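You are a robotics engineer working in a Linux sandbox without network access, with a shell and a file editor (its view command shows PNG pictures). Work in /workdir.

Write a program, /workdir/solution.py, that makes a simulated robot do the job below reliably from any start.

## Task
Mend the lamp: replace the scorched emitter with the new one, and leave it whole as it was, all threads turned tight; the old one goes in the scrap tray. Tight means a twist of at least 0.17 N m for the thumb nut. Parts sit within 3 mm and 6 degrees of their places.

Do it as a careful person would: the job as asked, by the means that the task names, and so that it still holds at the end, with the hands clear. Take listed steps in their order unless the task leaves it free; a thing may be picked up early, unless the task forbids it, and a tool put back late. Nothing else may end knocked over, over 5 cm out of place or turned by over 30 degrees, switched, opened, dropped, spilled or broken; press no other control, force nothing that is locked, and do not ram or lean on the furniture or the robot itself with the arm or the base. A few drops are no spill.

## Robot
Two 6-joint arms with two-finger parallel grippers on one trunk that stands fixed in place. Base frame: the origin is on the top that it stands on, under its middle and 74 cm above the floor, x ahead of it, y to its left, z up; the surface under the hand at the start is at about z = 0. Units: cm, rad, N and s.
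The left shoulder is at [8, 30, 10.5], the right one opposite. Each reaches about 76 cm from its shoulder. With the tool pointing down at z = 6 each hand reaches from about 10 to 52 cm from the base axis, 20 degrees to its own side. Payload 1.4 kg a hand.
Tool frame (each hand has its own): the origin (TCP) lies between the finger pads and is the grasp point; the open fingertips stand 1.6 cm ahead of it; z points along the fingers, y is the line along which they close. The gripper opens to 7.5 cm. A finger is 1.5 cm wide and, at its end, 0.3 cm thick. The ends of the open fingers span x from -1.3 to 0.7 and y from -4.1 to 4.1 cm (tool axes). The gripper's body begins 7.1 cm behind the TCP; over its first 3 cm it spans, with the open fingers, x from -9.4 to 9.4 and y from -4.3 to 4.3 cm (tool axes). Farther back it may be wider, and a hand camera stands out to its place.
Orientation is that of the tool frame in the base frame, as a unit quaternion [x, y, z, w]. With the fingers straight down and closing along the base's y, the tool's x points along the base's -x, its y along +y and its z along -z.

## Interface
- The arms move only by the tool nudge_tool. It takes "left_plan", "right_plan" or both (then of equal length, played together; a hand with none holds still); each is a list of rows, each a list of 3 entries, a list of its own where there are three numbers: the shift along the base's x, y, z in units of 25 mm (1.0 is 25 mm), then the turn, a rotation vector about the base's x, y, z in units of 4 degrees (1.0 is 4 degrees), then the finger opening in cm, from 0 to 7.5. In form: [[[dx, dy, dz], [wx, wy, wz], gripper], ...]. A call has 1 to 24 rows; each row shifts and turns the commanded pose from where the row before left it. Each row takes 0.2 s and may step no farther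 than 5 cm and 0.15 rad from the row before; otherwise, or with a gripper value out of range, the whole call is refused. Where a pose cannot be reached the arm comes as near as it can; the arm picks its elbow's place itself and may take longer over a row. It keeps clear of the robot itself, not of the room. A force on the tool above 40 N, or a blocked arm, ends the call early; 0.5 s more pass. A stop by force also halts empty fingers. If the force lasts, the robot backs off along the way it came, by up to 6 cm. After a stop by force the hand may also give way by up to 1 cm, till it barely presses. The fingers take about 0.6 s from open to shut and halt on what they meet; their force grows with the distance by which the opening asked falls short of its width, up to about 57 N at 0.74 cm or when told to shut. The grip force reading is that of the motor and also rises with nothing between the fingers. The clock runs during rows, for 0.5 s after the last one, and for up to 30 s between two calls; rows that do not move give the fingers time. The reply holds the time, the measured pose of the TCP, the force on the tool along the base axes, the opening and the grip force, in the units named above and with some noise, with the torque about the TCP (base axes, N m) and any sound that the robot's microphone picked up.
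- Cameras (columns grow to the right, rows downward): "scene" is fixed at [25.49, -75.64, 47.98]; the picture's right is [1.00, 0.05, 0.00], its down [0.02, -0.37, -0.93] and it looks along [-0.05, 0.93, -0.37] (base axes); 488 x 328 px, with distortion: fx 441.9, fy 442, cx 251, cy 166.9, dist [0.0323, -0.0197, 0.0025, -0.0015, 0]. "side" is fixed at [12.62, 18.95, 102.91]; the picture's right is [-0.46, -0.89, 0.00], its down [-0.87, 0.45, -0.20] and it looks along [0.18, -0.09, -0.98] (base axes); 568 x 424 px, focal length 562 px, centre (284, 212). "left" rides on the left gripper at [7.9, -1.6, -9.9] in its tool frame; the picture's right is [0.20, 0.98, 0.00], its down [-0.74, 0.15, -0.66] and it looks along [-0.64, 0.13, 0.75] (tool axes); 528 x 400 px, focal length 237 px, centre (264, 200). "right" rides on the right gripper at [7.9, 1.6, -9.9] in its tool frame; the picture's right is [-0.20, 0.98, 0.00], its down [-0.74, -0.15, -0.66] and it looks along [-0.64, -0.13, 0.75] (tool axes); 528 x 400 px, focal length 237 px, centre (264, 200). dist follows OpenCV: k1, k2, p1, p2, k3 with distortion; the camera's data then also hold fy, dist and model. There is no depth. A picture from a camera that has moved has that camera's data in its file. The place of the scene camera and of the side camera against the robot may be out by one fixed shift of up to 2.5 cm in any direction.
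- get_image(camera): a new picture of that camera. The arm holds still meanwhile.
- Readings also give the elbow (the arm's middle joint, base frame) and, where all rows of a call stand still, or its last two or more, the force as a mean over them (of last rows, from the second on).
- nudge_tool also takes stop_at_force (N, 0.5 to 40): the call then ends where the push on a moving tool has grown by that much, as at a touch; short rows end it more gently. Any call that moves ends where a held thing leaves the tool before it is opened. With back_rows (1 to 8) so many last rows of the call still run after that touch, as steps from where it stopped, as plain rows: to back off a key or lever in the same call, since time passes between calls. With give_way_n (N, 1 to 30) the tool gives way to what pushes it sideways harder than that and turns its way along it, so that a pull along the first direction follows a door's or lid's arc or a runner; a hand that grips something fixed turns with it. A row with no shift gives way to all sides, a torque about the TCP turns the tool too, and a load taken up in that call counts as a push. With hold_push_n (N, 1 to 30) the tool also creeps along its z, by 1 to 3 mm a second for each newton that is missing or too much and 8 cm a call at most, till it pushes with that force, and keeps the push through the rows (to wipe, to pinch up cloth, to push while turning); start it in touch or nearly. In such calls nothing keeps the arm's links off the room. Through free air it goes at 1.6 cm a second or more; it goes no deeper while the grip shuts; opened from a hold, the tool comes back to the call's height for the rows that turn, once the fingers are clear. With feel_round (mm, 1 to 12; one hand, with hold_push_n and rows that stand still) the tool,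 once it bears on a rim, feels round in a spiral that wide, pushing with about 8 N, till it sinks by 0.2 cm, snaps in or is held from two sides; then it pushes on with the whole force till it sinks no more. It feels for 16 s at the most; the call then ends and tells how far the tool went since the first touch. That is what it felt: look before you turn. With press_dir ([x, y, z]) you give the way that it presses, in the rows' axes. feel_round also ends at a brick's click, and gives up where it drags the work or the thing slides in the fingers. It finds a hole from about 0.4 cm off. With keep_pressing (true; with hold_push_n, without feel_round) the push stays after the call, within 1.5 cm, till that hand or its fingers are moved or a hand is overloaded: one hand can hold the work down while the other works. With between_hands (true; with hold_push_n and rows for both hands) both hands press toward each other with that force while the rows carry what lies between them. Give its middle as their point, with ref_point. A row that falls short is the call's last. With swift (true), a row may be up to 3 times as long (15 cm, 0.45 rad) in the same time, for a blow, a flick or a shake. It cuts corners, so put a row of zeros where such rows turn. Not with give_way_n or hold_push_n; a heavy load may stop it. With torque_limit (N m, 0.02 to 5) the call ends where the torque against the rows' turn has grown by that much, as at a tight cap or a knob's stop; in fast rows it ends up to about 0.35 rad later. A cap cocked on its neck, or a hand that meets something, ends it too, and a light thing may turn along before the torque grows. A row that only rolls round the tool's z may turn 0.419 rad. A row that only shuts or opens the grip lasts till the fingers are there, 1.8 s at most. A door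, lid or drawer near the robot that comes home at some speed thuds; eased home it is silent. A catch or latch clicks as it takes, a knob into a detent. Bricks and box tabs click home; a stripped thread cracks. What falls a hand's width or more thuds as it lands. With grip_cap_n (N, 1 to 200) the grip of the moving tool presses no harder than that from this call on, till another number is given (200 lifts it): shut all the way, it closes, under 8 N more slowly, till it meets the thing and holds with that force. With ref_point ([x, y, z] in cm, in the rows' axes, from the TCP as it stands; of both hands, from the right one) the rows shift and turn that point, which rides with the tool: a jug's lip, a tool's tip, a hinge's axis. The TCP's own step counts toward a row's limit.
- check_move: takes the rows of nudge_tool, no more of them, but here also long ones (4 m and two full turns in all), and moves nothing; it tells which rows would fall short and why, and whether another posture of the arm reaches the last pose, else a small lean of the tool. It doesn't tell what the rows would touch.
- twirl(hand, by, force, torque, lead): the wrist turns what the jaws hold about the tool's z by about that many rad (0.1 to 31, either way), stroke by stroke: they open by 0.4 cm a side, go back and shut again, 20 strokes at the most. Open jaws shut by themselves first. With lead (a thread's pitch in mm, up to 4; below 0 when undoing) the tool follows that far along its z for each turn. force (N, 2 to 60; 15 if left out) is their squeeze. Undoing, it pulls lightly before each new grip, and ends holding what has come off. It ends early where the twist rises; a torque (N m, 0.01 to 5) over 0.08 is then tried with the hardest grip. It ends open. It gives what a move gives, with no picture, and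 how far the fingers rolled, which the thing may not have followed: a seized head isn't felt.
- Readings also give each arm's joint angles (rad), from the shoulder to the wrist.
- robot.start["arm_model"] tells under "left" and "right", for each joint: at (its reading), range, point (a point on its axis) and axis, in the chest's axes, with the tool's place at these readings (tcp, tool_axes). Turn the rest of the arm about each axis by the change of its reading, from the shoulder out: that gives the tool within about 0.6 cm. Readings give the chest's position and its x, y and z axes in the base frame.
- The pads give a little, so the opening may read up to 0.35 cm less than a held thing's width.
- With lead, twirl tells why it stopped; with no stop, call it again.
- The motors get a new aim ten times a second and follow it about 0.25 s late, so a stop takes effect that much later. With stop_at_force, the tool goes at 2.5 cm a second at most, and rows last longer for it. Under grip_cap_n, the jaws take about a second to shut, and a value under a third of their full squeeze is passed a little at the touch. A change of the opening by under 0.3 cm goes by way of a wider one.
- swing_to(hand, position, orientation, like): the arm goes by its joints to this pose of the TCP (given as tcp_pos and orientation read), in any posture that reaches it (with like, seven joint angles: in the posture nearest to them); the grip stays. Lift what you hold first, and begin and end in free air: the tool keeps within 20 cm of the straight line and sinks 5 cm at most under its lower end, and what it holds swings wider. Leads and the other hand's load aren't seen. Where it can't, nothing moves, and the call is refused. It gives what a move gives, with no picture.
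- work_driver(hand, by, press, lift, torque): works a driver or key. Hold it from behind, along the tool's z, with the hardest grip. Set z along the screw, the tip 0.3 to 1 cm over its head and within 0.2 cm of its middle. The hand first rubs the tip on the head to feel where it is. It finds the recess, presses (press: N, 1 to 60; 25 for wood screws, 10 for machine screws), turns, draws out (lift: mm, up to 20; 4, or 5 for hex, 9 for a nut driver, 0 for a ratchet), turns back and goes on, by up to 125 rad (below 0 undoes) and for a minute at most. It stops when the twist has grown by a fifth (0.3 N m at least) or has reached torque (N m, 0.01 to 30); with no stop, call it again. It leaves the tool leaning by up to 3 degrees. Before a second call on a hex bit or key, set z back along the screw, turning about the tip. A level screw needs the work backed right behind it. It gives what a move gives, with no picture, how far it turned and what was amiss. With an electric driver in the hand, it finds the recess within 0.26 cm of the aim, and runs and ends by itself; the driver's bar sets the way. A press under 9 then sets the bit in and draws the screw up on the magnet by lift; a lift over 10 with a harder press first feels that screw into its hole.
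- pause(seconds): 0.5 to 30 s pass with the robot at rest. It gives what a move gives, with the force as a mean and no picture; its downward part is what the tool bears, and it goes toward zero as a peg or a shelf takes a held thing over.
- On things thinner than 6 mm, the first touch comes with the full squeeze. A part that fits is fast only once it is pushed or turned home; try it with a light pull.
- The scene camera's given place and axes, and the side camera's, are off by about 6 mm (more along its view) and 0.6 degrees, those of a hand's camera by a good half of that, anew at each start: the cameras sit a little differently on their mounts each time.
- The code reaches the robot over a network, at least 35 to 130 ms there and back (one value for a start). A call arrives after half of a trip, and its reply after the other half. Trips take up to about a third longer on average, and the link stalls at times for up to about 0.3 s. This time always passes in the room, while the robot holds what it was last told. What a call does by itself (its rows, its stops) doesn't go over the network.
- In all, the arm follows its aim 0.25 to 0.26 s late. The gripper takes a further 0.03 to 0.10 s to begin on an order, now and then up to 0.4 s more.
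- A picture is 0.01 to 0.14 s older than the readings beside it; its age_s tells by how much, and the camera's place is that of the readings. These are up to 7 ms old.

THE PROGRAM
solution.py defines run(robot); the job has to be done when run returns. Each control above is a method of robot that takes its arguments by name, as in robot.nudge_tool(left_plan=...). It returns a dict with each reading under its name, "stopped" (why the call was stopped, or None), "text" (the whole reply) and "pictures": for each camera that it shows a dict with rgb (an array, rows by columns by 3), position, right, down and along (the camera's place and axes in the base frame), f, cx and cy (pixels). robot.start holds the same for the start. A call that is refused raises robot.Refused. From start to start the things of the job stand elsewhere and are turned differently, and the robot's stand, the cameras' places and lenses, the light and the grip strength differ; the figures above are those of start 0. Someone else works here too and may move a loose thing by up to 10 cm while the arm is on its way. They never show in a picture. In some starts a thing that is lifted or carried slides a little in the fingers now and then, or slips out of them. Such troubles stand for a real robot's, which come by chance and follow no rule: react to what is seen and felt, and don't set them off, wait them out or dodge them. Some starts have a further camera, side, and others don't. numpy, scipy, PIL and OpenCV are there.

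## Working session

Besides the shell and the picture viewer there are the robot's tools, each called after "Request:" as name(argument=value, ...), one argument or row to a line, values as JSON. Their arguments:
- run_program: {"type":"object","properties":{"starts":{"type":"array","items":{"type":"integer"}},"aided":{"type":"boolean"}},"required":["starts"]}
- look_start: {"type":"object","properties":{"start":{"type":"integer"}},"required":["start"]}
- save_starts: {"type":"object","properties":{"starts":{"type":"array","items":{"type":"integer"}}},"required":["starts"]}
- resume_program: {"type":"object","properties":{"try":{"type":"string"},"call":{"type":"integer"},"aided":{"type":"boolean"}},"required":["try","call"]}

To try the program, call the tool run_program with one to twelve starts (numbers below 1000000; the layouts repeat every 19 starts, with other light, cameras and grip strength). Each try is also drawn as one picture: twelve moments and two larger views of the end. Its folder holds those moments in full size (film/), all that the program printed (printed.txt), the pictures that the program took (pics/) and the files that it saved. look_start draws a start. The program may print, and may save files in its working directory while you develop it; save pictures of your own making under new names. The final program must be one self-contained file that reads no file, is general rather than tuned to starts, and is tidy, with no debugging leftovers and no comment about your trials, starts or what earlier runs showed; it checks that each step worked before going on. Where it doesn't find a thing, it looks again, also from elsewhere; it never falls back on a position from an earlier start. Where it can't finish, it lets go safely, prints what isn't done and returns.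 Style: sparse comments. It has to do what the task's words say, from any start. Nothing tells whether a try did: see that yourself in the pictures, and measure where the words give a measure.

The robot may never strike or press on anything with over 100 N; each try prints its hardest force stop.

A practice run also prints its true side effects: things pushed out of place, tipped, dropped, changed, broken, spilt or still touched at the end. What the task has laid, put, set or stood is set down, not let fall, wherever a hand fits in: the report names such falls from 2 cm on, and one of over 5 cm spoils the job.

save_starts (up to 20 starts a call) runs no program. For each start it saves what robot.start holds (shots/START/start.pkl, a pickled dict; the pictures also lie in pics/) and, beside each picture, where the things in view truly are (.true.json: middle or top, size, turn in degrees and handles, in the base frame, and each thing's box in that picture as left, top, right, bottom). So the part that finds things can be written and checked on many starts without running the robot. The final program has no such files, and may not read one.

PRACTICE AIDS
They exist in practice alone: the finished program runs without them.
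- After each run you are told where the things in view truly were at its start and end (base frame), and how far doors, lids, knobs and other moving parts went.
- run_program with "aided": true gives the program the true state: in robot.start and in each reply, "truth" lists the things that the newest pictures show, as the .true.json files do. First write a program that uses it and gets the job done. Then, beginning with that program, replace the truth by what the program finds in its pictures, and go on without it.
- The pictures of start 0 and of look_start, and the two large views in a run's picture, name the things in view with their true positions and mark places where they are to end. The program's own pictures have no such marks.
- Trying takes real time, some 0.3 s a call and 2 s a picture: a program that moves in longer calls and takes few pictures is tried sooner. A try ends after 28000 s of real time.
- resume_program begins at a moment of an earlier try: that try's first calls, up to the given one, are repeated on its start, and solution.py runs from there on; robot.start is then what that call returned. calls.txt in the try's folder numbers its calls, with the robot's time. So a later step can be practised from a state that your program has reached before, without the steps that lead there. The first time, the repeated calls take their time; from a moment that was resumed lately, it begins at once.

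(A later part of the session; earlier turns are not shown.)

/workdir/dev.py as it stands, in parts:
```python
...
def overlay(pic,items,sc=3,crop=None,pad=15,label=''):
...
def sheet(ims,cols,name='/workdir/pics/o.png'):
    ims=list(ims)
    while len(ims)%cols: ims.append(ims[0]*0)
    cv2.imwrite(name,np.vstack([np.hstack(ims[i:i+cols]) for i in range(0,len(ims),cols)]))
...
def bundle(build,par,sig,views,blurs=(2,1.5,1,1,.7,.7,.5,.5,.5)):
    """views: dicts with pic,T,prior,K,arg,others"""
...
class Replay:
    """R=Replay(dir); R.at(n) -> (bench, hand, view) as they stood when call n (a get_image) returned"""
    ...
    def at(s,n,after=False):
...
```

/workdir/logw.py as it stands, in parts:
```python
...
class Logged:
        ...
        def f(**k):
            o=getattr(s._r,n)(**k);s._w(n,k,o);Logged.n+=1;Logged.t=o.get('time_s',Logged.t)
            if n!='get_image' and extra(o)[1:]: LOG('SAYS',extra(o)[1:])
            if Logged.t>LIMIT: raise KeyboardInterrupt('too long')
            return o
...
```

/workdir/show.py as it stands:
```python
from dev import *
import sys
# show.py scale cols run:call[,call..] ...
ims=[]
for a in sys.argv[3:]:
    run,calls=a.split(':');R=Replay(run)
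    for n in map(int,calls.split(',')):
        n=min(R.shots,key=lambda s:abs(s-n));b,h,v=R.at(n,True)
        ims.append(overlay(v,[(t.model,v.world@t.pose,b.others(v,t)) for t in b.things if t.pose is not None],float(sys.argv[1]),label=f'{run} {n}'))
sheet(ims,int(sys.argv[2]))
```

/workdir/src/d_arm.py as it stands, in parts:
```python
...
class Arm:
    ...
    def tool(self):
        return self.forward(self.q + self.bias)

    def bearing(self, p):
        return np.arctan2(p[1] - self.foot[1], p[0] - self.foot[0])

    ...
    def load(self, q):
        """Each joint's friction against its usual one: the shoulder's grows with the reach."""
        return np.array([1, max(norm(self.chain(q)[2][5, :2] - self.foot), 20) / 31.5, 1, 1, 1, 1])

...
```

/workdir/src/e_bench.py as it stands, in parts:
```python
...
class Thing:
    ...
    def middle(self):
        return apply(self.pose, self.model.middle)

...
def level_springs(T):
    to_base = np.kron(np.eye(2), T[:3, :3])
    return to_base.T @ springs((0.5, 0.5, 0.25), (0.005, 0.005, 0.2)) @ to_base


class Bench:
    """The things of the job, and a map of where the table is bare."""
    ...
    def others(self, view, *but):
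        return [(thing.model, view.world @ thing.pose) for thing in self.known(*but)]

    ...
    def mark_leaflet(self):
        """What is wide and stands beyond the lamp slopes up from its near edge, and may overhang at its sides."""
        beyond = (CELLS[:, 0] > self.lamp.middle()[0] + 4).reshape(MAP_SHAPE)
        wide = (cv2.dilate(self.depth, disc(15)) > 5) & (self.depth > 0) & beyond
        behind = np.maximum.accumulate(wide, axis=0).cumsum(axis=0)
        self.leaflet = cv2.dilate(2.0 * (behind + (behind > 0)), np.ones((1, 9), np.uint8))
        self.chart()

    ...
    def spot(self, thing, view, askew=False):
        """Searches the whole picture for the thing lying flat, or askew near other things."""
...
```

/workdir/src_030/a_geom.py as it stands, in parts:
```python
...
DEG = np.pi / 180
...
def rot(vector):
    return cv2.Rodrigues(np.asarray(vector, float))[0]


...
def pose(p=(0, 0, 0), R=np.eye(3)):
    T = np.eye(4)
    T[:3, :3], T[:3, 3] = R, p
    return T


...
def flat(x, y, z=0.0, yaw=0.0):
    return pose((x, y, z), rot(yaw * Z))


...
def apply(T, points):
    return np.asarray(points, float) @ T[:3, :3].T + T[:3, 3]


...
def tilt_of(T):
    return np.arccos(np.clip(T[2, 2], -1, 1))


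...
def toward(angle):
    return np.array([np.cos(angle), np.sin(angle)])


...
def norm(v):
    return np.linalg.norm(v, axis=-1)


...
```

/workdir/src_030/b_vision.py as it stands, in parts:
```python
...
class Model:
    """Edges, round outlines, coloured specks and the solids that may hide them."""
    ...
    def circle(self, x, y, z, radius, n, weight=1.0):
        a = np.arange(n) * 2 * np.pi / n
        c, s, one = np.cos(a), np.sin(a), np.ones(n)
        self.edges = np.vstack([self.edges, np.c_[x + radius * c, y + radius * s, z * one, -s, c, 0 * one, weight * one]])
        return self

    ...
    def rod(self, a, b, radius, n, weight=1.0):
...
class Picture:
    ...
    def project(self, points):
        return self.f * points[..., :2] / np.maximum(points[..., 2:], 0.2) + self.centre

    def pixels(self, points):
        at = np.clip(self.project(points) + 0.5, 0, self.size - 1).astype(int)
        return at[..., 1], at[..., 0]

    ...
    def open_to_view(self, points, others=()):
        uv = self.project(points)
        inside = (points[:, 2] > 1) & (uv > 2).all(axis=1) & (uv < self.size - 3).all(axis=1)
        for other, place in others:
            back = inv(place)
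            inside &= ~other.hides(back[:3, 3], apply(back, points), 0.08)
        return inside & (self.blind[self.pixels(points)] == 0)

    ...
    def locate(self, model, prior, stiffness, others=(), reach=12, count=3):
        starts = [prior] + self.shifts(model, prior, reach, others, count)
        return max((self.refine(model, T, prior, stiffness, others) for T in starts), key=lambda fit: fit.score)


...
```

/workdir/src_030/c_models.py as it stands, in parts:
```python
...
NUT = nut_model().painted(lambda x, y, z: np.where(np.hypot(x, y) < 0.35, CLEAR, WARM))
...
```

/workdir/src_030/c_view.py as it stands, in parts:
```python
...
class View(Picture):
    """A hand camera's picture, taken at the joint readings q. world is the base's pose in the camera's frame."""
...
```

View /workdir/pics/o.png

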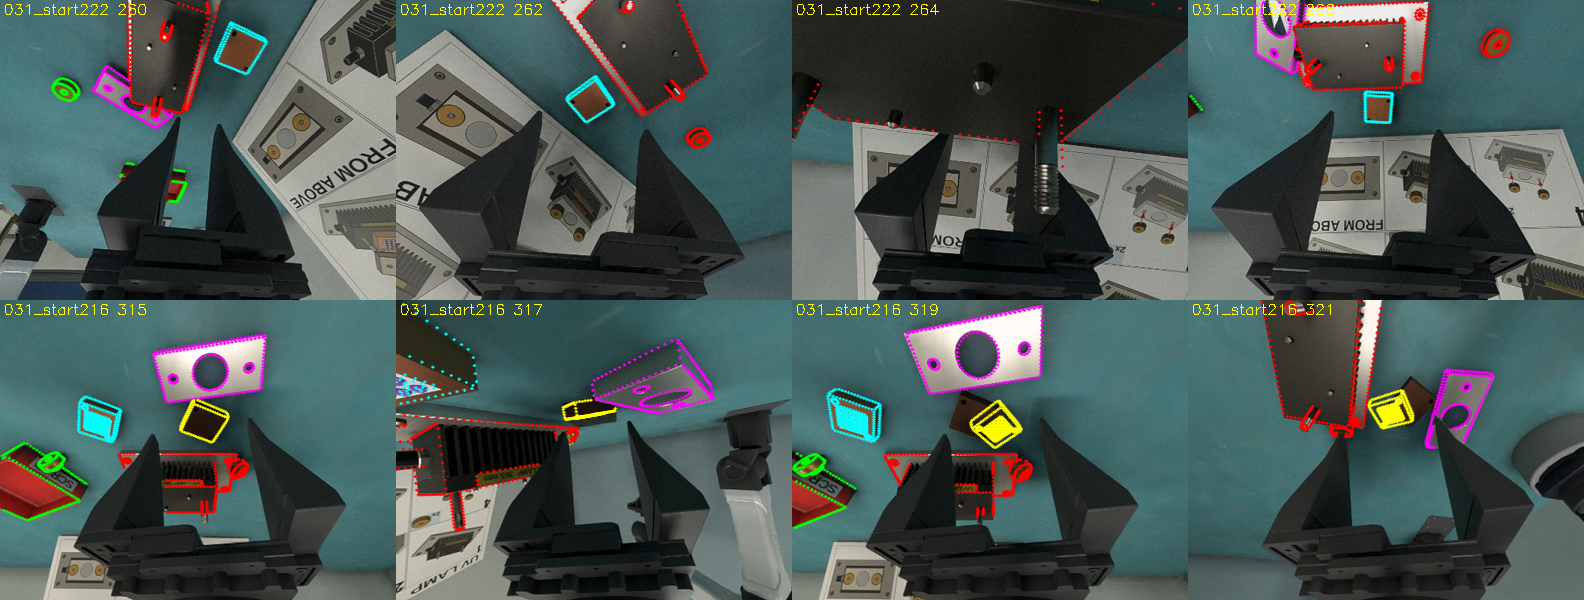

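```bash
cd /workdir && awk '$1>=172 && $1<=183' runs/031_start218/out.txt | grep -v judge | cut -c1-130 | head -12; echo; awk '$1>=247 && $1<=470' runs/031_start215/out.txt | grep -v -E 'judge| at |lamp|miss|taken' | cut -c1-110; cat > y36.py <<'E'
# y36.py run idx from to : believed and true pose at each picture
from dev import *
import sys
R=Replay(sys.argv[1]);i=int(sys.argv[2]);last=None
name=Bench().things[i].name
for n in R.shots:
    if int(sys.argv[3])<=n<=int(sys.argv[4]):
        S=R.L[min(n+1,len(R.L)-1)][2]['state'];T,g,lost=S['things'][i];m=apply(T,Bench().things[i].model.middle) if last is None else apply(T,mid)
        if last is None: mid=Bench().things[i].model.middle
        tr=[t for t in R.L[n][2]['truth'] if t['name']==name]
        t=min(tr,key=lambda t:norm(t['centre']-m)) if tr else None
        held=any(h[3]==i for h in S['hands'].values())
        s=f"{'H' if held else 'L' if lost else ' '} {m.round(1)} {tilt_of(T)/DEG:.0f} | {t and t['centre']} {t and t['tilt']} {t and t['yaw']}"
        key=(held,lost,round(tilt_of(T)/DEG/8),str(t and np.round(t['centre'])),t and round(t['tilt']/8))
        if key!=last: print(n,s)
        last=key
E
python y36.py 031_start215 5 240 470
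```

```text
172 380 FOUND scorched emitter [ 25.15 -13.48   1.79] -68 165
172 380 grip scorched emitter 2.7 0.7 [ 24.8  -13.73   2.46] 0.38 0.59
178 389 at [ 0.08 -0.13 -0.07  0.04  0.19  0.19]
179 390 closed 3.53 3.6
180 392 TROUBLE there is no clear way
181 396 TROUBLE there is no clear way
182 399 TROUBLE there is no clear way
183 403 TROUBLE there is no clear way

247 481 FOUND thumb nut [33.44 32.75  0.  ] 50 0
247 481 grip thumb nut 0.09 1.4 [33.54 32.76  1.82] 0.09 0.0
255 491 closed 2.28 2.4
257 492 held [-1.26 -0.27  1.29] 14.7
257 492 aside thumb nut [35. 34.  0.]
260 499 down -0.51 0.5
261 500 down -0.84 1.0
262 502 down -0.89 1.6
265 504 grip thumb nut 0.09 1.4 [33.91 33.49  1.82] 0.14 0.0
269 509 grip thumb nut 0.09 1.4 [33.78 33.55  1.82] -0.02 0.0
277 518 closed 2.24 2.4
279 519 held [-1.69 -0.32  1.41] 12.6
279 519 aside thumb nut [35. 34.  0.]
282 526 down -0.46 0.5
283 528 down -1.08 1.0
284 529 down -1.59 1.6
289 536 FOUND thumb nut [32.72 33.3   1.45] 24 180
289 536 grip thumb nut 2.62 1.4 [31.97 33.28  1.84] 0.02 0.84
291 541 grip thumb nut 2.62 1.4 [32.19 33.17  1.84] 0.2 0.84
293 544 grip thumb nut 2.62 1.4 [32.23 33.11  1.84] 0.3 0.84
295 547 grip thumb nut 0.09 1.4 [32.73 33.21  1.82] 0.28 0.0
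299 553 grip thumb nut 0.09 1.4 [32.71 33.24  1.82] 0.06 0.0
305 560 closed 2.24 2.4
307 562 held [-1.41 -0.22  1.15] 15.4
307 562 aside thumb nut [34. 34.  0.]
310 568 down -0.47 0.5
311 570 down -0.94 1.0
312 571 down -1.49 1.6
317 579 FOUND thumb nut [31.67 33.32  1.45] 16 180
317 579 grip thumb nut 2.63 1.4 [31.08 32.84  1.84] 0.68 0.84
319 585 grip thumb nut 0.09 1.4 [31.75 32.97  1.82] 0.16 0.0
321 589 grip thumb nut 0.09 1.4 [31.73 33.25  1.82] 0.01 0.0
323 591 grip thumb nut 2.62 1.4 [31.06 32.89  1.84] 0.4 0.84
325 596 TROUBLE there is no clear way
326 599 grip thumb nut 2.62 1.4 [31.25 33.34  1.84] -0.15 0.84
328 605 grip thumb nut 0.09 1.4 [31.74 33.39  1.82] 0.22 0.0
332 610 grip thumb nut 0.09 1.4 [31.79 33.2   1.82] 0.17 0.0
338 617 grip thumb nut 0.09 1.4 [31.78 33.27  1.82] 0.04 0.0
348 628 closed 2.28 2.4
350 630 held [-1.92 -0.18  1.72] 12.5
350 630 aside thumb nut [33. 34.  0.]
353 637 down -0.47 0.5
354 638 down -1.07 1.0
355 640 down -1.57 1.6
358 642 grip thumb nut 0.09 1.4 [31.26 33.62  1.82] 0.13 0.0
366 651 closed 2.28 2.4
368 653 held [-1.85 -0.17  1.67] 13.3
368 653 aside thumb nut [33. 34.  0.]
371 660 down -0.43 0.5
372 662 down -0.99 1.0
373 663 down -1.46 1.6
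378 670 FOUND thumb nut [30.86 33.68  1.45] -6 180
378 670 grip thumb nut 2.63 1.4 [30.27 33.21  1.84] 0.68 0.84
388 684 closed 2.28 2.4
390 686 held [-0.51 -0.03  0.71] 128.4
390 686 aside thumb nut [31. 34.  0.]
393 694 down -0.11 0.5
396 698 grip thumb nut 1.33 1.4 [30.89 33.61  2.2 ] 1.52 0.36
404 709 closed 2.24 2.4
406 711 held [-0.56 -0.02  0.63] 70.2
406 711 aside thumb nut [31. 34.  0.]
409 716 down -0.13 0.5
412 719 grip thumb nut 1.33 1.4 [30.87 33.47  2.2 ] 1.52 0.36
417 725 closed 2.24 2.4
419 727 held [-0.46 -0.01  0.87] 70.1
419 727 aside thumb nut [31. 34.  0.]
422 731 down -0.12 0.5
425 734 TROUBLE the thumb nut could not be gripped squarely
426 737 grip thumb nut 1.27 1.4 [30.26 33.09  2.58] 1.51 0.75
432 746 closed 2.21 2.4
434 748 held [0.08 0.04 0.41] 47.7
434 748 aside thumb nut [31. 34.  0.]
437 755 down 0.14 0.5
446 775 FOUND thumb nut [30.95 34.55  0.  ] 87 0
446 775 grip thumb nut 0.09 1.4 [31.04 34.58  1.82] 0.34 0.0
453 784 closed 2.24 2.4
455 786 held [ 0.05 -0.    0.25] 0.7
461 794 caught [ 0.   -0.05 -0.04] -0.04 0.4
462 798 turn -1.7 twist 0.07 gap 2.24 [3.1, -0.3, 3.4]
463 799 pull 0.09 [-2.0, 2.4, -15.5]
465 804 turn 1.7 twist 0.05 gap 3.76 [3.6, -0.7, 1.4]
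466 804 nut 0.558 0.656 [ 0.1   0.07 -0.16  0.23 -0.04  0.43]
468 810 turn -1.7 twist 0.1 gap 2.24 [2.6, 0.8, 2.1]
469 813 turn 1.7 twist 0.06 gap 3.73 [3.1, -0.6, 1.1]
470 813 nut 0.504 0.632 [-0.06 -0.01 -0.14  0.19 -0.25 -0.07]
245   [33.6 32.9  0.7] 0 | [32.6, 32.6, 0.8] 180 -113.0
257 H [34.8 33.1  0.6] 15 | [32.7, 32.6, 2.1] 180 -113.0
259 H [34.7 33.8  4.1] 4 | [32.4, 33.3, 5.2] 166 -109.0
265   [33.8 33.5  0.7] 0 | [32.8, 33.4, 0.8] 180 -111.0
279 H [35.2 33.7  0.4] 13 | [33.0, 33.4, 2.1] 180 -111.0
281 H [35.7 34.2  3.3] 3 | [32.3, 33.3, 5.2] 167 -97.0
287   [32.9 33.3  0.7] 180 | None None None
295   [32.6 33.2  0.7] 0 | None None None
307 H [33.8 33.6  0.6] 16 | [31.8, 33.2, 2.1] 180 -97.0
309 H [34.8 34.3  3.3] 2 | [31.5, 33.3, 5.1] 165 -92.0
315   [31.8 33.3  0.7] 180 | None None None
319   [31.7 33.   0.7] 0 | None None None
323   [31.8 33.2  0.7] 180 | None None None
328   [31.6 33.4  0.7] 0 | None None None
350 H [33.3 33.6  0.2] 13 | [30.9, 33.2, 2.2] 180 -92.0
352 H [33.  34.   3.8] 4 | [30.0, 33.4, 5.7] 167 -86.0
358   [31.2 33.6  0.7] 0 | None None None
368 H [32.6 33.9  0.2] 14 | [30.1, 33.4, 2.1] 180 -86.0
370 H [33.  34.1  3.8] 3 | [30.1, 33.6, 5.5] 167 -79.0
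376   [31.2 33.7  0.7] 180 | None None None
390 H [31.  33.7  2.2] 177 | [29.9, 33.5, 2.2] 180 -77.0
392 H [31.1 34.2  4. ] 97 | [30.0, 34.0, 4.0] 99 -9.0
396   [30.9 34.2  1.2] 90 | [30.0, 34.0, 1.2] 90 -4.0
406 H [30.9 34.3  2.7] 91 | [29.8, 34.0, 2.7] 90 -2.0
408 H [31.4 34.   4.3] 90 | [30.3, 33.8, 4.3] 89 -3.0
412   [30.9 34.   1.2] 90 | [29.8, 33.7, 1.2] 90 -3.0
419 H [30.7 34.   2.4] 91 | [29.5, 33.7, 2.4] 90 -3.0
421 H [30.7 34.   4.1] 90 | [29.8, 33.7, 4.1] 89 -3.0
425   [30.7 33.9  1.2] 90 | [29.6, 33.7, 1.2] 90 -4.0
434 H [30.9 33.5  2.8] 86 | [29.8, 33.6, 2.7] 90 -6.0
436 H [31.1 34.3  3.4] 20 | [30.1, 34.2, 3.3] 22 -14.0
440 L [30.8 34.1  1. ] 19 | [29.9, 34.3, 0.8] 0 -17.0
442   [31.  34.5  0.7] 0 | [29.9, 34.3, 0.8] 0 -17.0
455 H [31.  34.5  2.1] 1 | [30.0, 34.3, 2.1] 0 -18.0
457 H [34.8 23.3 10. ] 0 | [33.8, 23.1, 9.9] 0 39.0
459 H [34.8 23.1  8.8] 0 | [33.8, 22.9, 8.7] 0 39.0
461   [34.8 23.1  8.5] 0 | [33.8, 22.9, 8.5] 0 39.0
```

```bash
cd /workdir && cat > y37.py <<'E'
from dev import *
import sys
ims=[]
for run,i,calls in (('031_start215',5,(245,247,249,253,257,259,295,319,448,450,452,455)),):
  R=Replay(run)
  for n in calls:
    n=min(R.shots,key=lambda s:abs(s-n));b,h,v=R.at(n,True);t=b.things[i]
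    u=v.project(apply(v.world,t.middle()));a=np.clip(u-45,0,v.size-90).astype(int)
    im=cv2.resize(np.clip(v.rgb*1.5,0,255).astype(np.uint8)[a[1]:a[1]+90,a[0]:a[0]+90,::-1],None,fx=3,fy=3,interpolation=cv2.INTER_CUBIC)
    cv2.putText(im,str(n),(3,14),0,0.5,(0,255,255),1);ims.append(im)
sheet(ims,6)
E
python y37.py;  awk '($1>=245 && $1<=253)||$1==295||$1==319||$1==448||$1==446' runs/031_start215/out.txt | grep judge | uniq | cut -c1-110
```

```text
245 476 judge thumb nut True 0.54 0.88 1.0 18 [33.57 32.85 -0.3 ] 0
245 476 judge thumb nut True 0.54 0.87 1.0 18 [33.56 32.83 -0.27] 0
245 476 judge thumb nut True 0.54 0.88 1.0 18 [33.57 32.86 -0.31] 0
245 476 judge thumb nut True 0.54 0.87 1.0 18 [33.57 32.86 -0.31] 0
245 476 judge thumb nut True 0.54 0.87 1.0 18 [33.56 32.84 -0.29] 0
245 476 judge thumb nut True 0.54 0.88 1.0 18 [33.58 32.88 -0.33] 0
245 476 judge thumb nut True 0.54 0.88 1.0 18 [33.57 32.86 -0.31] 0
247 481 judge thumb nut True 0.59 0.91 1.0 22 [33.44 32.75 -0.09] 0
247 481 judge thumb nut True 0.62 0.9 1.0 28 [33.56 32.8   1.45] 180
249 483 judge thumb nut True 0.46 0.92 1.0 12 [33.71 32.66 -0.32] 0
249 483 judge thumb nut True 0.53 0.87 1.0 20 [33.7  32.65  1.51] 180
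251 485 judge thumb nut True 0.52 0.91 1.0 17 [33.66 32.69 -0.28] 0
253 487 judge thumb nut True 0.43 1.0 1.0 10 [33.66 32.71 -0.39] 0
295 547 judge thumb nut False 0.3 0.92 1.0 0 [32.94 33.31  1.45] 180
295 547 judge thumb nut True 0.41 0.87 1.0 9 [32.63 33.18 -0.37] 0
319 585 judge thumb nut True 0.44 0.82 1.0 13 [31.85 33.13  1.61] 180
319 585 judge thumb nut True 0.4 0.82 1.0 8 [31.66 32.96 -0.26] 0
446 775 judge thumb nut True 0.67 0.92 1.0 29 [30.95 34.55 -0.04] 0
446 775 judge thumb nut True 0.36 0.91 1.0 4 [30.93 34.49  1.91] 180
448 778 judge thumb nut True 0.67 0.95 1.0 29 [30.99 34.34 -0.01] 0
448 778 judge thumb nut True 0.38 0.91 1.0 6 [30.99 34.33  1.84] 180
```

View /workdir/pics/o.png

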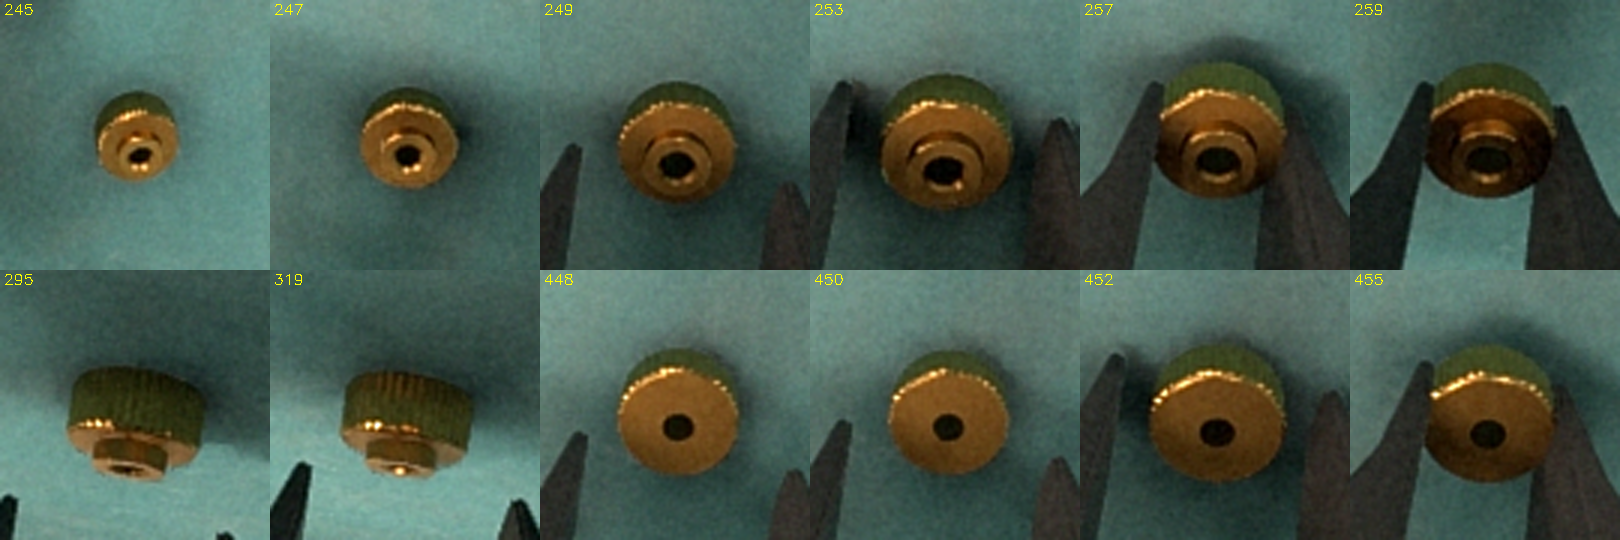

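```bash
cd /workdir && cat > y38.py <<'E'
# collects views of loose nuts with their true tilt
from dev import *
import pickle
D=[]
for d in sorted(glob.glob('runs/031*')+glob.glob('runs/030*')):
    R=Replay(os.path.basename(d));last={};cnt={}
    for n in R.shots:
        S=R.L[min(n+1,len(R.L)-1)][2]['state']
        for i in (5,6):
            T,g,lost=S['things'][i]
            if T is None or lost: continue
            m=apply(T,NUT.middle);held=any(h[3]==i for h in S['hands'].values())
            tr=[t for t in R.L[n][2]['truth'] if t['name']=='thumb nut' and norm(t['centre']-m)<2]
            if held or m[2]>2: last.pop(i,0);continue
            if tr: last[i]=tr[0]
            if i not in last: continue
            tilt=last[i]['tilt']
            if cnt.get((i,tilt),0)>=(5 if tilt==0 else 14): continue
            b,h,v=R.at(n,True);p=apply(v.world,m)
            if norm(p)<20 and v.open_to_view(p[None],b.others(v,b.things[i]))[0]:
                cnt[i,tilt]=cnt.get((i,tilt),0)+1
                D.append(dict(run=d[5:],n=n,i=i,tilt=tilt,data=R.data,mount=h.mount,gap=h.gap,q=h.q,tool=h.tool(),T=T))
    print(d,cnt)
pickle.dump(D,open('nutviews.pkl','wb'))
E
python y38.py
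```

```text
runs/030_start209 {(5, 0): 1, (6, 90): 2}
runs/030_start210 {}
runs/030_start212 {(5, 0): 1, (6, 180): 1}
runs/030_start215 {(5, 0): 1, (6, 0): 1}
runs/030_start216 {(5, 0): 1, (6, 154): 1}
runs/030_start217 {(5, 0): 2, (6, 0): 1}
runs/030_start218 {(5, 0): 1, (6, 0): 1}
runs/030_start220 {(5, 0): 1, (6, 90): 1}
runs/030_start222 {(5, 0): 2, (6, 0): 1}
runs/030_start223 {(6, 0): 1, (5, 142): 2}
runs/031_start209 {(5, 0): 1}
runs/031_start210 {(5, 0): 1}
runs/031_start212 {(5, 0): 3, (6, 0): 5, (5, 180): 7}
runs/031_start215 {(5, 0): 5, (6, 0): 3, (5, 180): 10, (5, 90): 10}
runs/031_start216 {(6, 90): 4, (5, 144): 6}
runs/031_start217 {(5, 0): 5, (6, 0): 5}
runs/031_start218 {(5, 0): 5, (6, 0): 2}
runs/031_start220 {(5, 180): 14, (6, 180): 9, (5, 90): 14}
runs/031_start222 {(5, 0): 2, (6, 0): 1}
runs/031_start223 {(5, 0): 5, (6, 0): 4}
```

```bash
cd /workdir && cat > y39.py <<'E'
from dev import *
import pickle,sys
D=pickle.load(open('nutviews.pkl','rb'))
def build(p,arg):
    m=Model().circle(0,0,p['top'],p['rt'],36).circle(0,0,p['zb'],p['rb'],36).circle(0,0,1.5,0.313,16)
    m.circle(0,0,p['z0'],p['r0'],24).circle(0,0,p['z0'],p['rh'],16).circle(0,0,p['zc'],p['r0']+0.01,24).rod((0,0,p['z0']),(0,0,p['zb']),p['r0'],2)
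    return m.rod((0,0,p['zb']+0.004),(0,0,1.45),p['rr'],4)
V=[]
for d in D:
    if d['tilt']!=180: continue
    v=View(d['data'],d['mount'],d['gap'],d['q'],d['tool']);m=apply(d['T'],NUT.middle)
    T=pose((m[0],m[1],1.45),rot(np.pi*X));f=v.locate(NUT,v.world@T,level_springs(T),(),15)
    V.append(dict(s=[(v,0,())],T=f.T,prior=v.world@T,K=level_springs(T),min=0.4,d=d,s0=f.support))
    if len(V)==36: break
p=bundle(build,dict(top=1.507,rt=1.164,zb=.486,rb=1.234,z0=0,r0=.6,rh=.313,zc=.48,rr=1.23),{'*':.05,'top':.01,'rr':.003,'zc':.001},V)
M=build(p,0)
sheet([overlay(w['s'][0][0],[(M,w['T'])],2,(80,80),label=f"{w['d']['run'][-3:]} {w['d']['n']} {w['s0']:.2f} {w['fit'].support:.2f}") for w in V],9)
E
python y39.py
```

```text
top=1.503(0.007) rt=1.232(0.004) zb=0.585(0.005) rb=1.249(0.003) z0=0.153(0.005) r0=0.680(0.002) rh=0.329(0.002) zc=0.480(0.001) rr=1.233(0.002)
```

View /workdir/pics/o.png

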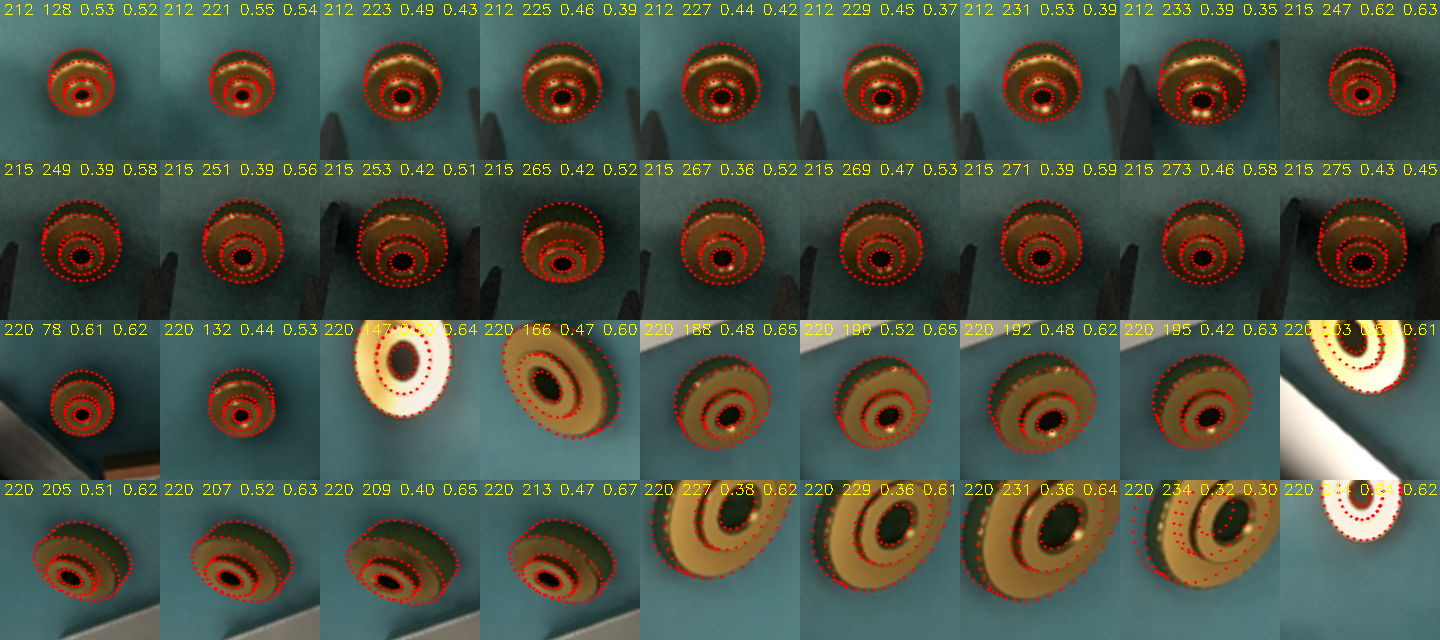

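```bash
cd /workdir && cat > y40.py <<'E'
from dev import *
import pickle,sys
D=pickle.load(open('nutviews.pkl','rb'))
def mk(extra,base,w=1):
    model = Model().circle(0, 0, 1.507, 1.164, 36).circle(0, 0, 0.486, 1.234, 36).circle(0, 0, 1.5, 0.313, 16)
    model.circle(0, 0, 0.04, 0.68, 24,w).circle(0, 0, 0.04, 0.33, 16).rod((0, 0, 0.04), (0, 0, 0.49), 0.68, 2)
    if extra: model.circle(0,0,1.4,1.235,36)
    if base: model.circle(0,0,0.42,0.7,24,w)
    return model.rod((0, 0, 0.49), (0, 0, 1.45), 1.23, 4)
Ms=[NUT,mk(0,0),mk(0,1),mk(1,1)]
res={0:[],180:[]}
for d in D:
    if d['tilt'] not in res: continue
    v=View(d['data'],d['mount'],d['gap'],d['q'],d['tool']);m=apply(d['T'],NUT.middle)
    u=v.project(apply(v.world,m))
    if norm(u-v.centre)>130: continue
    row=[]
    for M in Ms:
        fs=[v.locate(M,v.world@T,level_springs(T),(),15) for T in (pose((m[0],m[1],0)),pose((m[0],m[1],1.45),rot(np.pi*X)))]
        row+=[fs[0].score-fs[1].score,fs[d['tilt']>0].support*100]
    res[d['tilt']].append(row)
for k,r in res.items():
    print(k,len(r));print(np.percentile(r,(0,10,50,90,100),axis=0).round())
E
python y40.py
```

```text
0 47
[[ 4. 22.  3. 22.  3. 22.  6. 24.]
 [10. 47. 11. 47. 15. 47. 17. 52.]
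 [24. 67. 24. 67. 28. 67. 34. 65.]
 [29. 75. 30. 75. 34. 75. 43. 74.]
 [43. 80. 34. 80. 37. 80. 51. 77.]]
180 27
[[ -5.  36. -15.  30. -17.  36. -20.  32.]
 [ -3.  39. -12.  43. -16.  42. -15.  40.]
 [  5.  46.  -6.  59.  -7.  56.  -3.  57.]
 [ 12.  57.  11.  64.  11.  62.  19.  64.]
 [ 14.  62.  22.  64.  16.  62.  22.  66.]]
```

```bash
cd /workdir && cat > y41.py <<'E'
from dev import *
import pickle,sys
D=pickle.load(open('nutviews.pkl','rb'))
ring=np.array([(*(r*toward(a)),1.5) for r in np.arange(0.52,0.9,0.06) for a in np.arange(0,6.28,0.15)])
res={0:[],180:[]}
for d in D:
    if d['tilt'] not in res: continue
    v=View(d['data'],d['mount'],d['gap'],d['q'],d['tool']);m=apply(d['T'],NUT.middle)
    u=v.project(apply(v.world,m))
    if norm(u-v.centre)>130: continue
    T=pose((m[0],m[1],0));f=v.locate(NUT,v.world@T,level_springs(T),(),15)
    at=v.pixels(apply(f.T,ring));g=np.hypot(norm(v.gx[at]),norm(v.gy[at]));L=norm(v.rgb[at]).mean()
    res[d['tilt']].append([g.mean(),np.percentile(g,80),100*g.mean()/(L+30),100*np.percentile(g,80)/(L+30),100*np.percentile(g,90)/(L+30),L,f.support*100,int(d['run'][-3:]),d['n']])
np.set_printoptions(suppress=True,linewidth=150)
for k,r in res.items():
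    r=np.array(r);print(k,len(r));print(np.percentile(r,(0,10,50,90,100),axis=0)[:,:7].round(1));print(r[np.argsort(r[:,3]*(1 if k else -1))[:4]].round(1))
E
python y41.py
```

```text
0 47
[[  1.4   2.    1.    1.2   1.5  43.9  22.3]
 [  1.8   2.4   1.4   1.8   2.1  72.2  47.2]
 [  2.4   3.1   2.    2.7   3.2  99.1  66.6]
 [  7.    8.7   3.4   5.1   8.7 142.7  75.3]
 [ 14.6  27.1   7.8  14.4  20.2 338.6  79.6]]
[[ 14.6  27.1   7.8  14.4  20.2 158.2  25.5 223.  297. ]
 [ 12.   21.2   6.8  12.1  16.6 146.   22.3 223.  307. ]
 [ 11.7  20.    6.9  11.8  20.  139.7  31.2 223.  302. ]
 [ 10.2  18.7   6.1  11.2  16.3 136.8  22.6 223.  299. ]]
180 27
[[  7.2  11.3   5.1   7.9   9.9  61.8  42.6]
 [  9.   13.2   8.4  12.6  17.8  70.   47.9]
 [ 12.5  21.6   9.5  16.5  21.5 102.7  54.5]
 [ 18.6  37.   13.7  27.6  39.7 132.5  64.7]
 [ 19.5  40.9  15.   31.9  43.1 145.7  66.9]]
[[  7.2  11.3   5.1   7.9   9.9 113.4  58.1 220.  258. ]
 [  8.   12.4   6.3   9.7  13.7  97.8  57.5 220.   78. ]
 [  9.1  12.9   8.2  11.6  17.5  81.4  45.  215.  273. ]
 [  8.8  13.5   8.7  13.2  18.1  72.   47.4 215.  249. ]]
```

```bash
cd /workdir && for a in 220:246 220:269 222:212 223:152 223:183 217:156 216:189 216:222; do r=${a%:*}; n=${a#*:}; awk -v n=$n '$1>=n-6 && $1<=n && /True|FOUND/' runs/031_start$r/out.txt | uniq -w 36 | tail -3; done; python show.py 0.75 4 031_start220:244,246 031_start222:210,212 031_start223:150,152 031_start216:187,189 031_start220:240 031_start222:140 031_start223:139 031_start216:177
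```

```text
240 486 judge window frame True 0.68 0.86 0.97 21 [29.49 19.1   2.93] 90
246 498 judge window frame True 0.73 0.98 0.98 70 [30.28 19.    3.  ] 91
246 498 FOUND window frame [30.28 19.    2.94] -86 90
265 536 judge window frame True 0.61 0.96 0.99 30 [30.08 19.43  2.49] 93
269 545 judge window frame True 0.76 1.0 1.0 88 [29.83 20.37  3.27] 100
269 545 FOUND window frame [29.83 20.37  3.27] -174 100
206 513 judge window frame True 0.6 0.94 0.54 20 [31.43 20.38  2.85] 90
212 526 judge window frame True 0.67 0.87 0.99 73 [32.35 19.56  3.26] 90
212 526 FOUND window frame [32.35 19.56  2.94] 98 90
147 345 judge window frame True 0.35 0.84 0.94 6 [34.28 33.15  1.72] 90
152 356 judge window frame True 0.65 0.7 0.96 50 [29.5  22.07  2.92] 99
152 356 FOUND window frame [29.5  22.07  2.92] 179 99
177 428 judge window frame True 0.66 1.0 0.36 24 [31.45 19.92  2.71] 89
183 441 judge window frame True 0.69 0.83 0.95 61 [31.13 18.89  2.73] 92
183 441 FOUND window frame [31.13 18.89  2.94] 93 90
154 360 judge window frame True 0.67 1.0 1.0 34 [30.15 19.8   3.18] 111
156 368 judge window frame True 0.68 0.91 0.94 41 [30.71 22.64  2.97] 108
156 368 FOUND window frame [30.71 22.64  2.97] 148 108
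185 440 judge window frame True 0.32 0.8 0.8 -1 [24.88 -6.32  2.01] 90
189 450 judge window frame True 0.63 0.98 1.0 46 [24.88 -9.    4.83] 91
189 450 FOUND window frame [24.88 -9.    4.83] -165 91
220 527 judge window frame True 0.72 1.0 0.76 63 [25.55 -6.39  1.86] 104
222 537 judge window frame True 0.65 0.84 0.87 51 [25.01 -7.14  2.93] 111
222 537 FOUND window frame [25.01 -7.14  2.93] 54 111
```

View /workdir/pics/o.png

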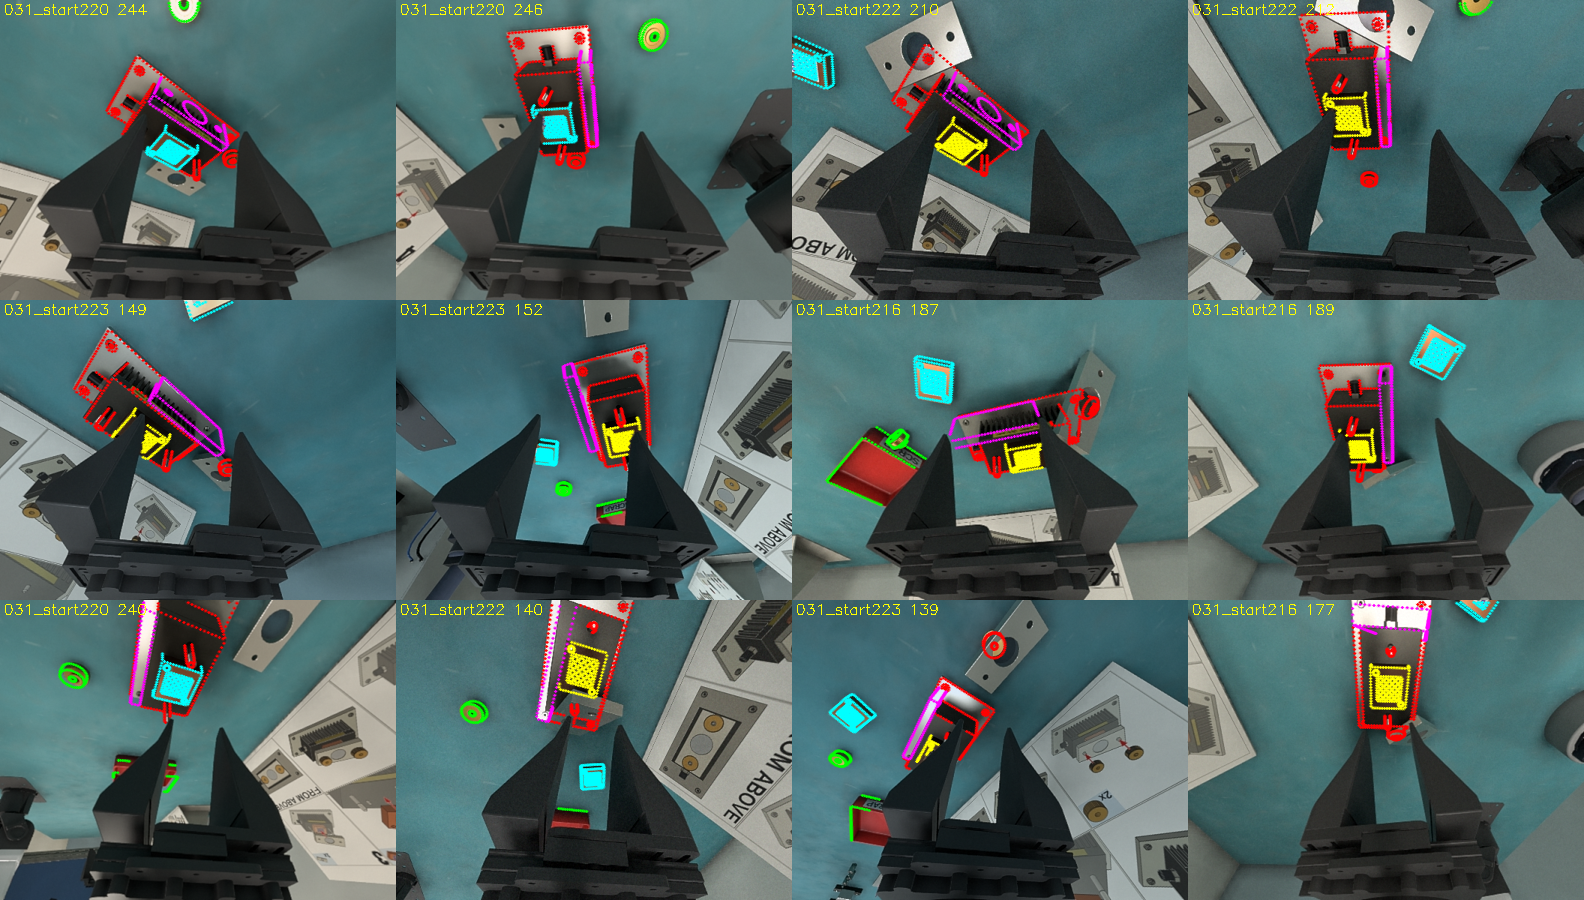

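```bash
cd /workdir && cat > y42.py <<'E'
# collects views in which a fallen part shows, with its true place
from dev import *
import pickle,sys
D=[]
for d in sorted(sum((glob.glob(f'runs/{r}*') for r in sys.argv[1:]),[])):
    R=Replay(os.path.basename(d));cnt={};names=[t.name for t in R.bench.things];last={}
    for n in R.shots:
        S=R.L[n][2]['state']
        if not S or S['things'][0][2] or S['things'][4][0] is None: continue
        for i in range(2,7):
            T,g,lost=S['things'][i]
            if not lost or g is None: continue
            tr=[t for t in R.L[n][2]['truth'] if t['name']==names[i]]
            if i>4: tr=[t for t in tr if norm(t['centre']-apply(S['things'][11-i][0],NUT.middle))>2]
            if not tr: continue
            key=(i,)+tuple(np.round(tr[0]['centre']))
            if cnt.get(key,0)>=3: continue
            b,h,v=R.at(n)
            lamp=[t for t in R.st['truth'] if t['name']=='window frame'][0]['centre']
            # the program's base frame is turned about the arm's foot
            a=h.bearing(b.lamp.pose[:3,3])-h.bearing(lamp);F=flat(*h.foot,0,a)@flat(*-h.foot)
            c=apply(F,tr[0]['centre']);p=apply(v.world,c)
            if norm(p)>32 or not v.open_to_view(p[None],b.others(v,b.things[i]))[0]: continue
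            cnt[key]=cnt.get(key,0)+1
            D.append((d[5:],n,i,c,tr[0]['tilt']))
print(len(D));pickle.dump(D,open('searchviews.pkl','wb'))
E
python y42.py 030 031
cat > y43.py <<'E'
from dev import *
import pickle,sys,time
D=pickle.load(open('searchviews.pkl','rb'));k=int(sys.argv[1]);last=None;R=None;tot=[]
runs=sorted({d[0] for d in D})
for run,n,i,c,tilt in D:
    if runs.index(run)%2!=k or (len(sys.argv)>2 and str(i) not in sys.argv[2]): continue
    if run!=last: R=Replay(run);last=run
    b,h,v=R.at(n);t=b.things[i];t0=time.process_time()
    if not b.leaflet.any(): b.mark_leaflet()
    if hasattr(h,'take_bearings'): h.take_bearings(v)
    f=b.search(t,v) if hasattr(b,'search') else b.spot(t,v) or b.spot(t,v,True)
    e=norm(t.middle()-c);tl=tilt_of(t.pose)/DEG;de=abs(tl-tilt) if i!=2 else min(abs(tl-tilt),abs(180-tl-tilt))
    r='none' if not f else 'WRONG' if e>1.3 else 'tilt' if de>15 else 'ok';tot.append(r)
    if r!='ok': print(run,n,t.name[-7:],c.round(1),tilt,r,*([t.middle().round(1),round(tl),round(f.support,2)] if f else []))
print({r:tot.count(r) for r in set(tot)},round(time.process_time()))
E
(python y43.py 0 > /tmp/a0 & python y43.py 1 > /tmp/a1; wait); cat /tmp/a0 /tmp/a1
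```

```text
80
030_start209 134 umb nut [30.5  8.1  1.2] 90 none
030_start209 136 umb nut [30.5  8.1  1.2] 90 none
030_start209 157 w frame [31.7 31.3  1.4] 24 WRONG [31.7 21.5  2.9] 90 0.46
030_start209 165 w frame [31.7 31.3  1.4] 24 tilt [32.6 30.9  1.4] 0 0.44
030_start212 126 umb nut [ 21.3 -17.5   0.8] 180 tilt [ 21.5 -17.6   0.7] 0 0.62
030_start216 132 umb nut [24.1 -7.7  1.2] 154 tilt [24.  -7.8  0.7] 0 0.5
030_start223 74 umb nut [33.8 27.2  1.3] 142 tilt [34.2 26.8  0.7] 0 0.47
030_start223 82 umb nut [33.8 27.2  1.3] 142 tilt [34.3 26.9  0.7] 0 0.4
030_start223 92 umb nut [33.8 27.2  1.3] 142 none
031_start210 73 umb nut [33.5 -8.7  8.1] 9 tilt [33.9 -7.9  8.4] 90 0.38
031_start215 197 w frame [33.7 38.1  1.5] 12 WRONG [34.7 37.7  0.5] 0 0.45
031_start215 245 umb nut [32.5 33.1  0.8] 180 tilt [33.6 32.9  0.7] 0 0.54
031_start217 146 w frame [32.7 22.5  7. ] 40 WRONG [30.8 20.3  2.9] 90 0.79
031_start217 154 w frame [32.7 22.5  7. ] 40 tilt [32.9 22.4  6.9] 0 0.34
031_start217 177 w frame [29.9 43.3  4.6] 90 WRONG [31.8 27.3  2.8] 71 0.75
031_start217 187 w frame [29.9 43.3  4.6] 90 none
031_start217 190 w frame [29.9 43.3  4.6] 90 WRONG [32.7 38.4  2. ] 55 0.5
031_start220 76 umb nut [33.5 29.5  0.8] 180 tilt [32.8 29.7  0.7] 0 0.8
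031_start220 130 umb nut [23.9 13.4  0.8] 180 tilt [23.1 13.6  0.7] 0 0.71
031_start220 240 w frame [42.6 25.9  0.5] 180 WRONG [30.  19.2  2.9] 90 0.68
031_start220 248 w frame [42.6 25.9  0.5] 180 WRONG [29.7 19.   2.9] 90 0.73
031_start220 315 umb nut [34.4 34.2  0.8] 180 tilt [33.9 34.5  0.7] 0 0.51
031_start223 214 emitter [42.1 20.1  0.6] 0 tilt [42.6 20.1  0.6] 180 0.65
{'WRONG': 7, 'tilt': 12, 'none': 4, 'ok': 22} 72
030_start222 76 umb nut [33.7 35.1  0.8] 0 WRONG [35.  34.9  0.7] 0 0.72
031_start212 219 umb nut [18.4 -1.6  0.8] 180 tilt [18.6 -1.6  0.7] 0 0.57
031_start216 77 umb nut [27.5  2.4  1.3] 144 tilt [27.3  1.8  1.2] 90 0.44
031_start216 85 umb nut [27.5  2.4  1.3] 144 tilt [27.2  2.3  1.2] 90 0.39
031_start216 87 umb nut [27.5  2.4  1.3] 144 tilt [27.4  2.4  1.2] 90 0.36
031_start216 220 w frame [25.3  1.   3.6] 45 WRONG [25.3 -2.3  2.9] 90 0.4
031_start216 228 w frame [25.3  1.   3.6] 45 WRONG [ 26.9 -13.4   4.1] 98 0.8
031_start216 246 w frame [25.3  1.   3.6] 45 WRONG [24.3 -6.   3.8] 108 0.79
031_start218 167 emitter [ 25.4 -13.4   1.2] 164 tilt [ 25.2 -13.2   0.6] 180 0.4
031_start218 168 emitter [ 25.4 -13.4   1.2] 164 tilt [ 25.2 -13.3   0.6] 180 0.37
031_start222 75 umb nut [33.6 35.3  0.8] 0 WRONG [34.9 35.   0.7] 0 0.69
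031_start222 140 w frame [34.7 15.8  6.6] 52 WRONG [31.8 17.7  1.8] 97 0.89
031_start222 148 w frame [34.7 15.8  6.6] 52 WRONG [31.4 21.4  2.9] 90 0.36
031_start222 157 w frame [34.8 15.7  6.4] 51 WRONG [38.6 16.3  2.9] 90 0.45
031_start222 173 w frame [33.9 15.6  6.3] 53 WRONG [31.  21.8  2.5] 109 0.83
031_start222 188 w frame [33.7 15.7  6.3] 52 WRONG [39.8 13.7  2.3] 56 0.66
031_start222 206 w frame [31.1 12.6  1.1] 16 WRONG [31.9 20.4  2.9] 90 0.67
031_start222 214 w frame [31.1 12.6  1.1] 16 WRONG [31.8 17.3  2.9] 90 0.6
031_start222 260 emitter [41.5 22.1  0.6] 180 WRONG [42.8 21.5  0.6] 180 0.72
{'WRONG': 13, 'ok': 16, 'tilt': 6} 68
```

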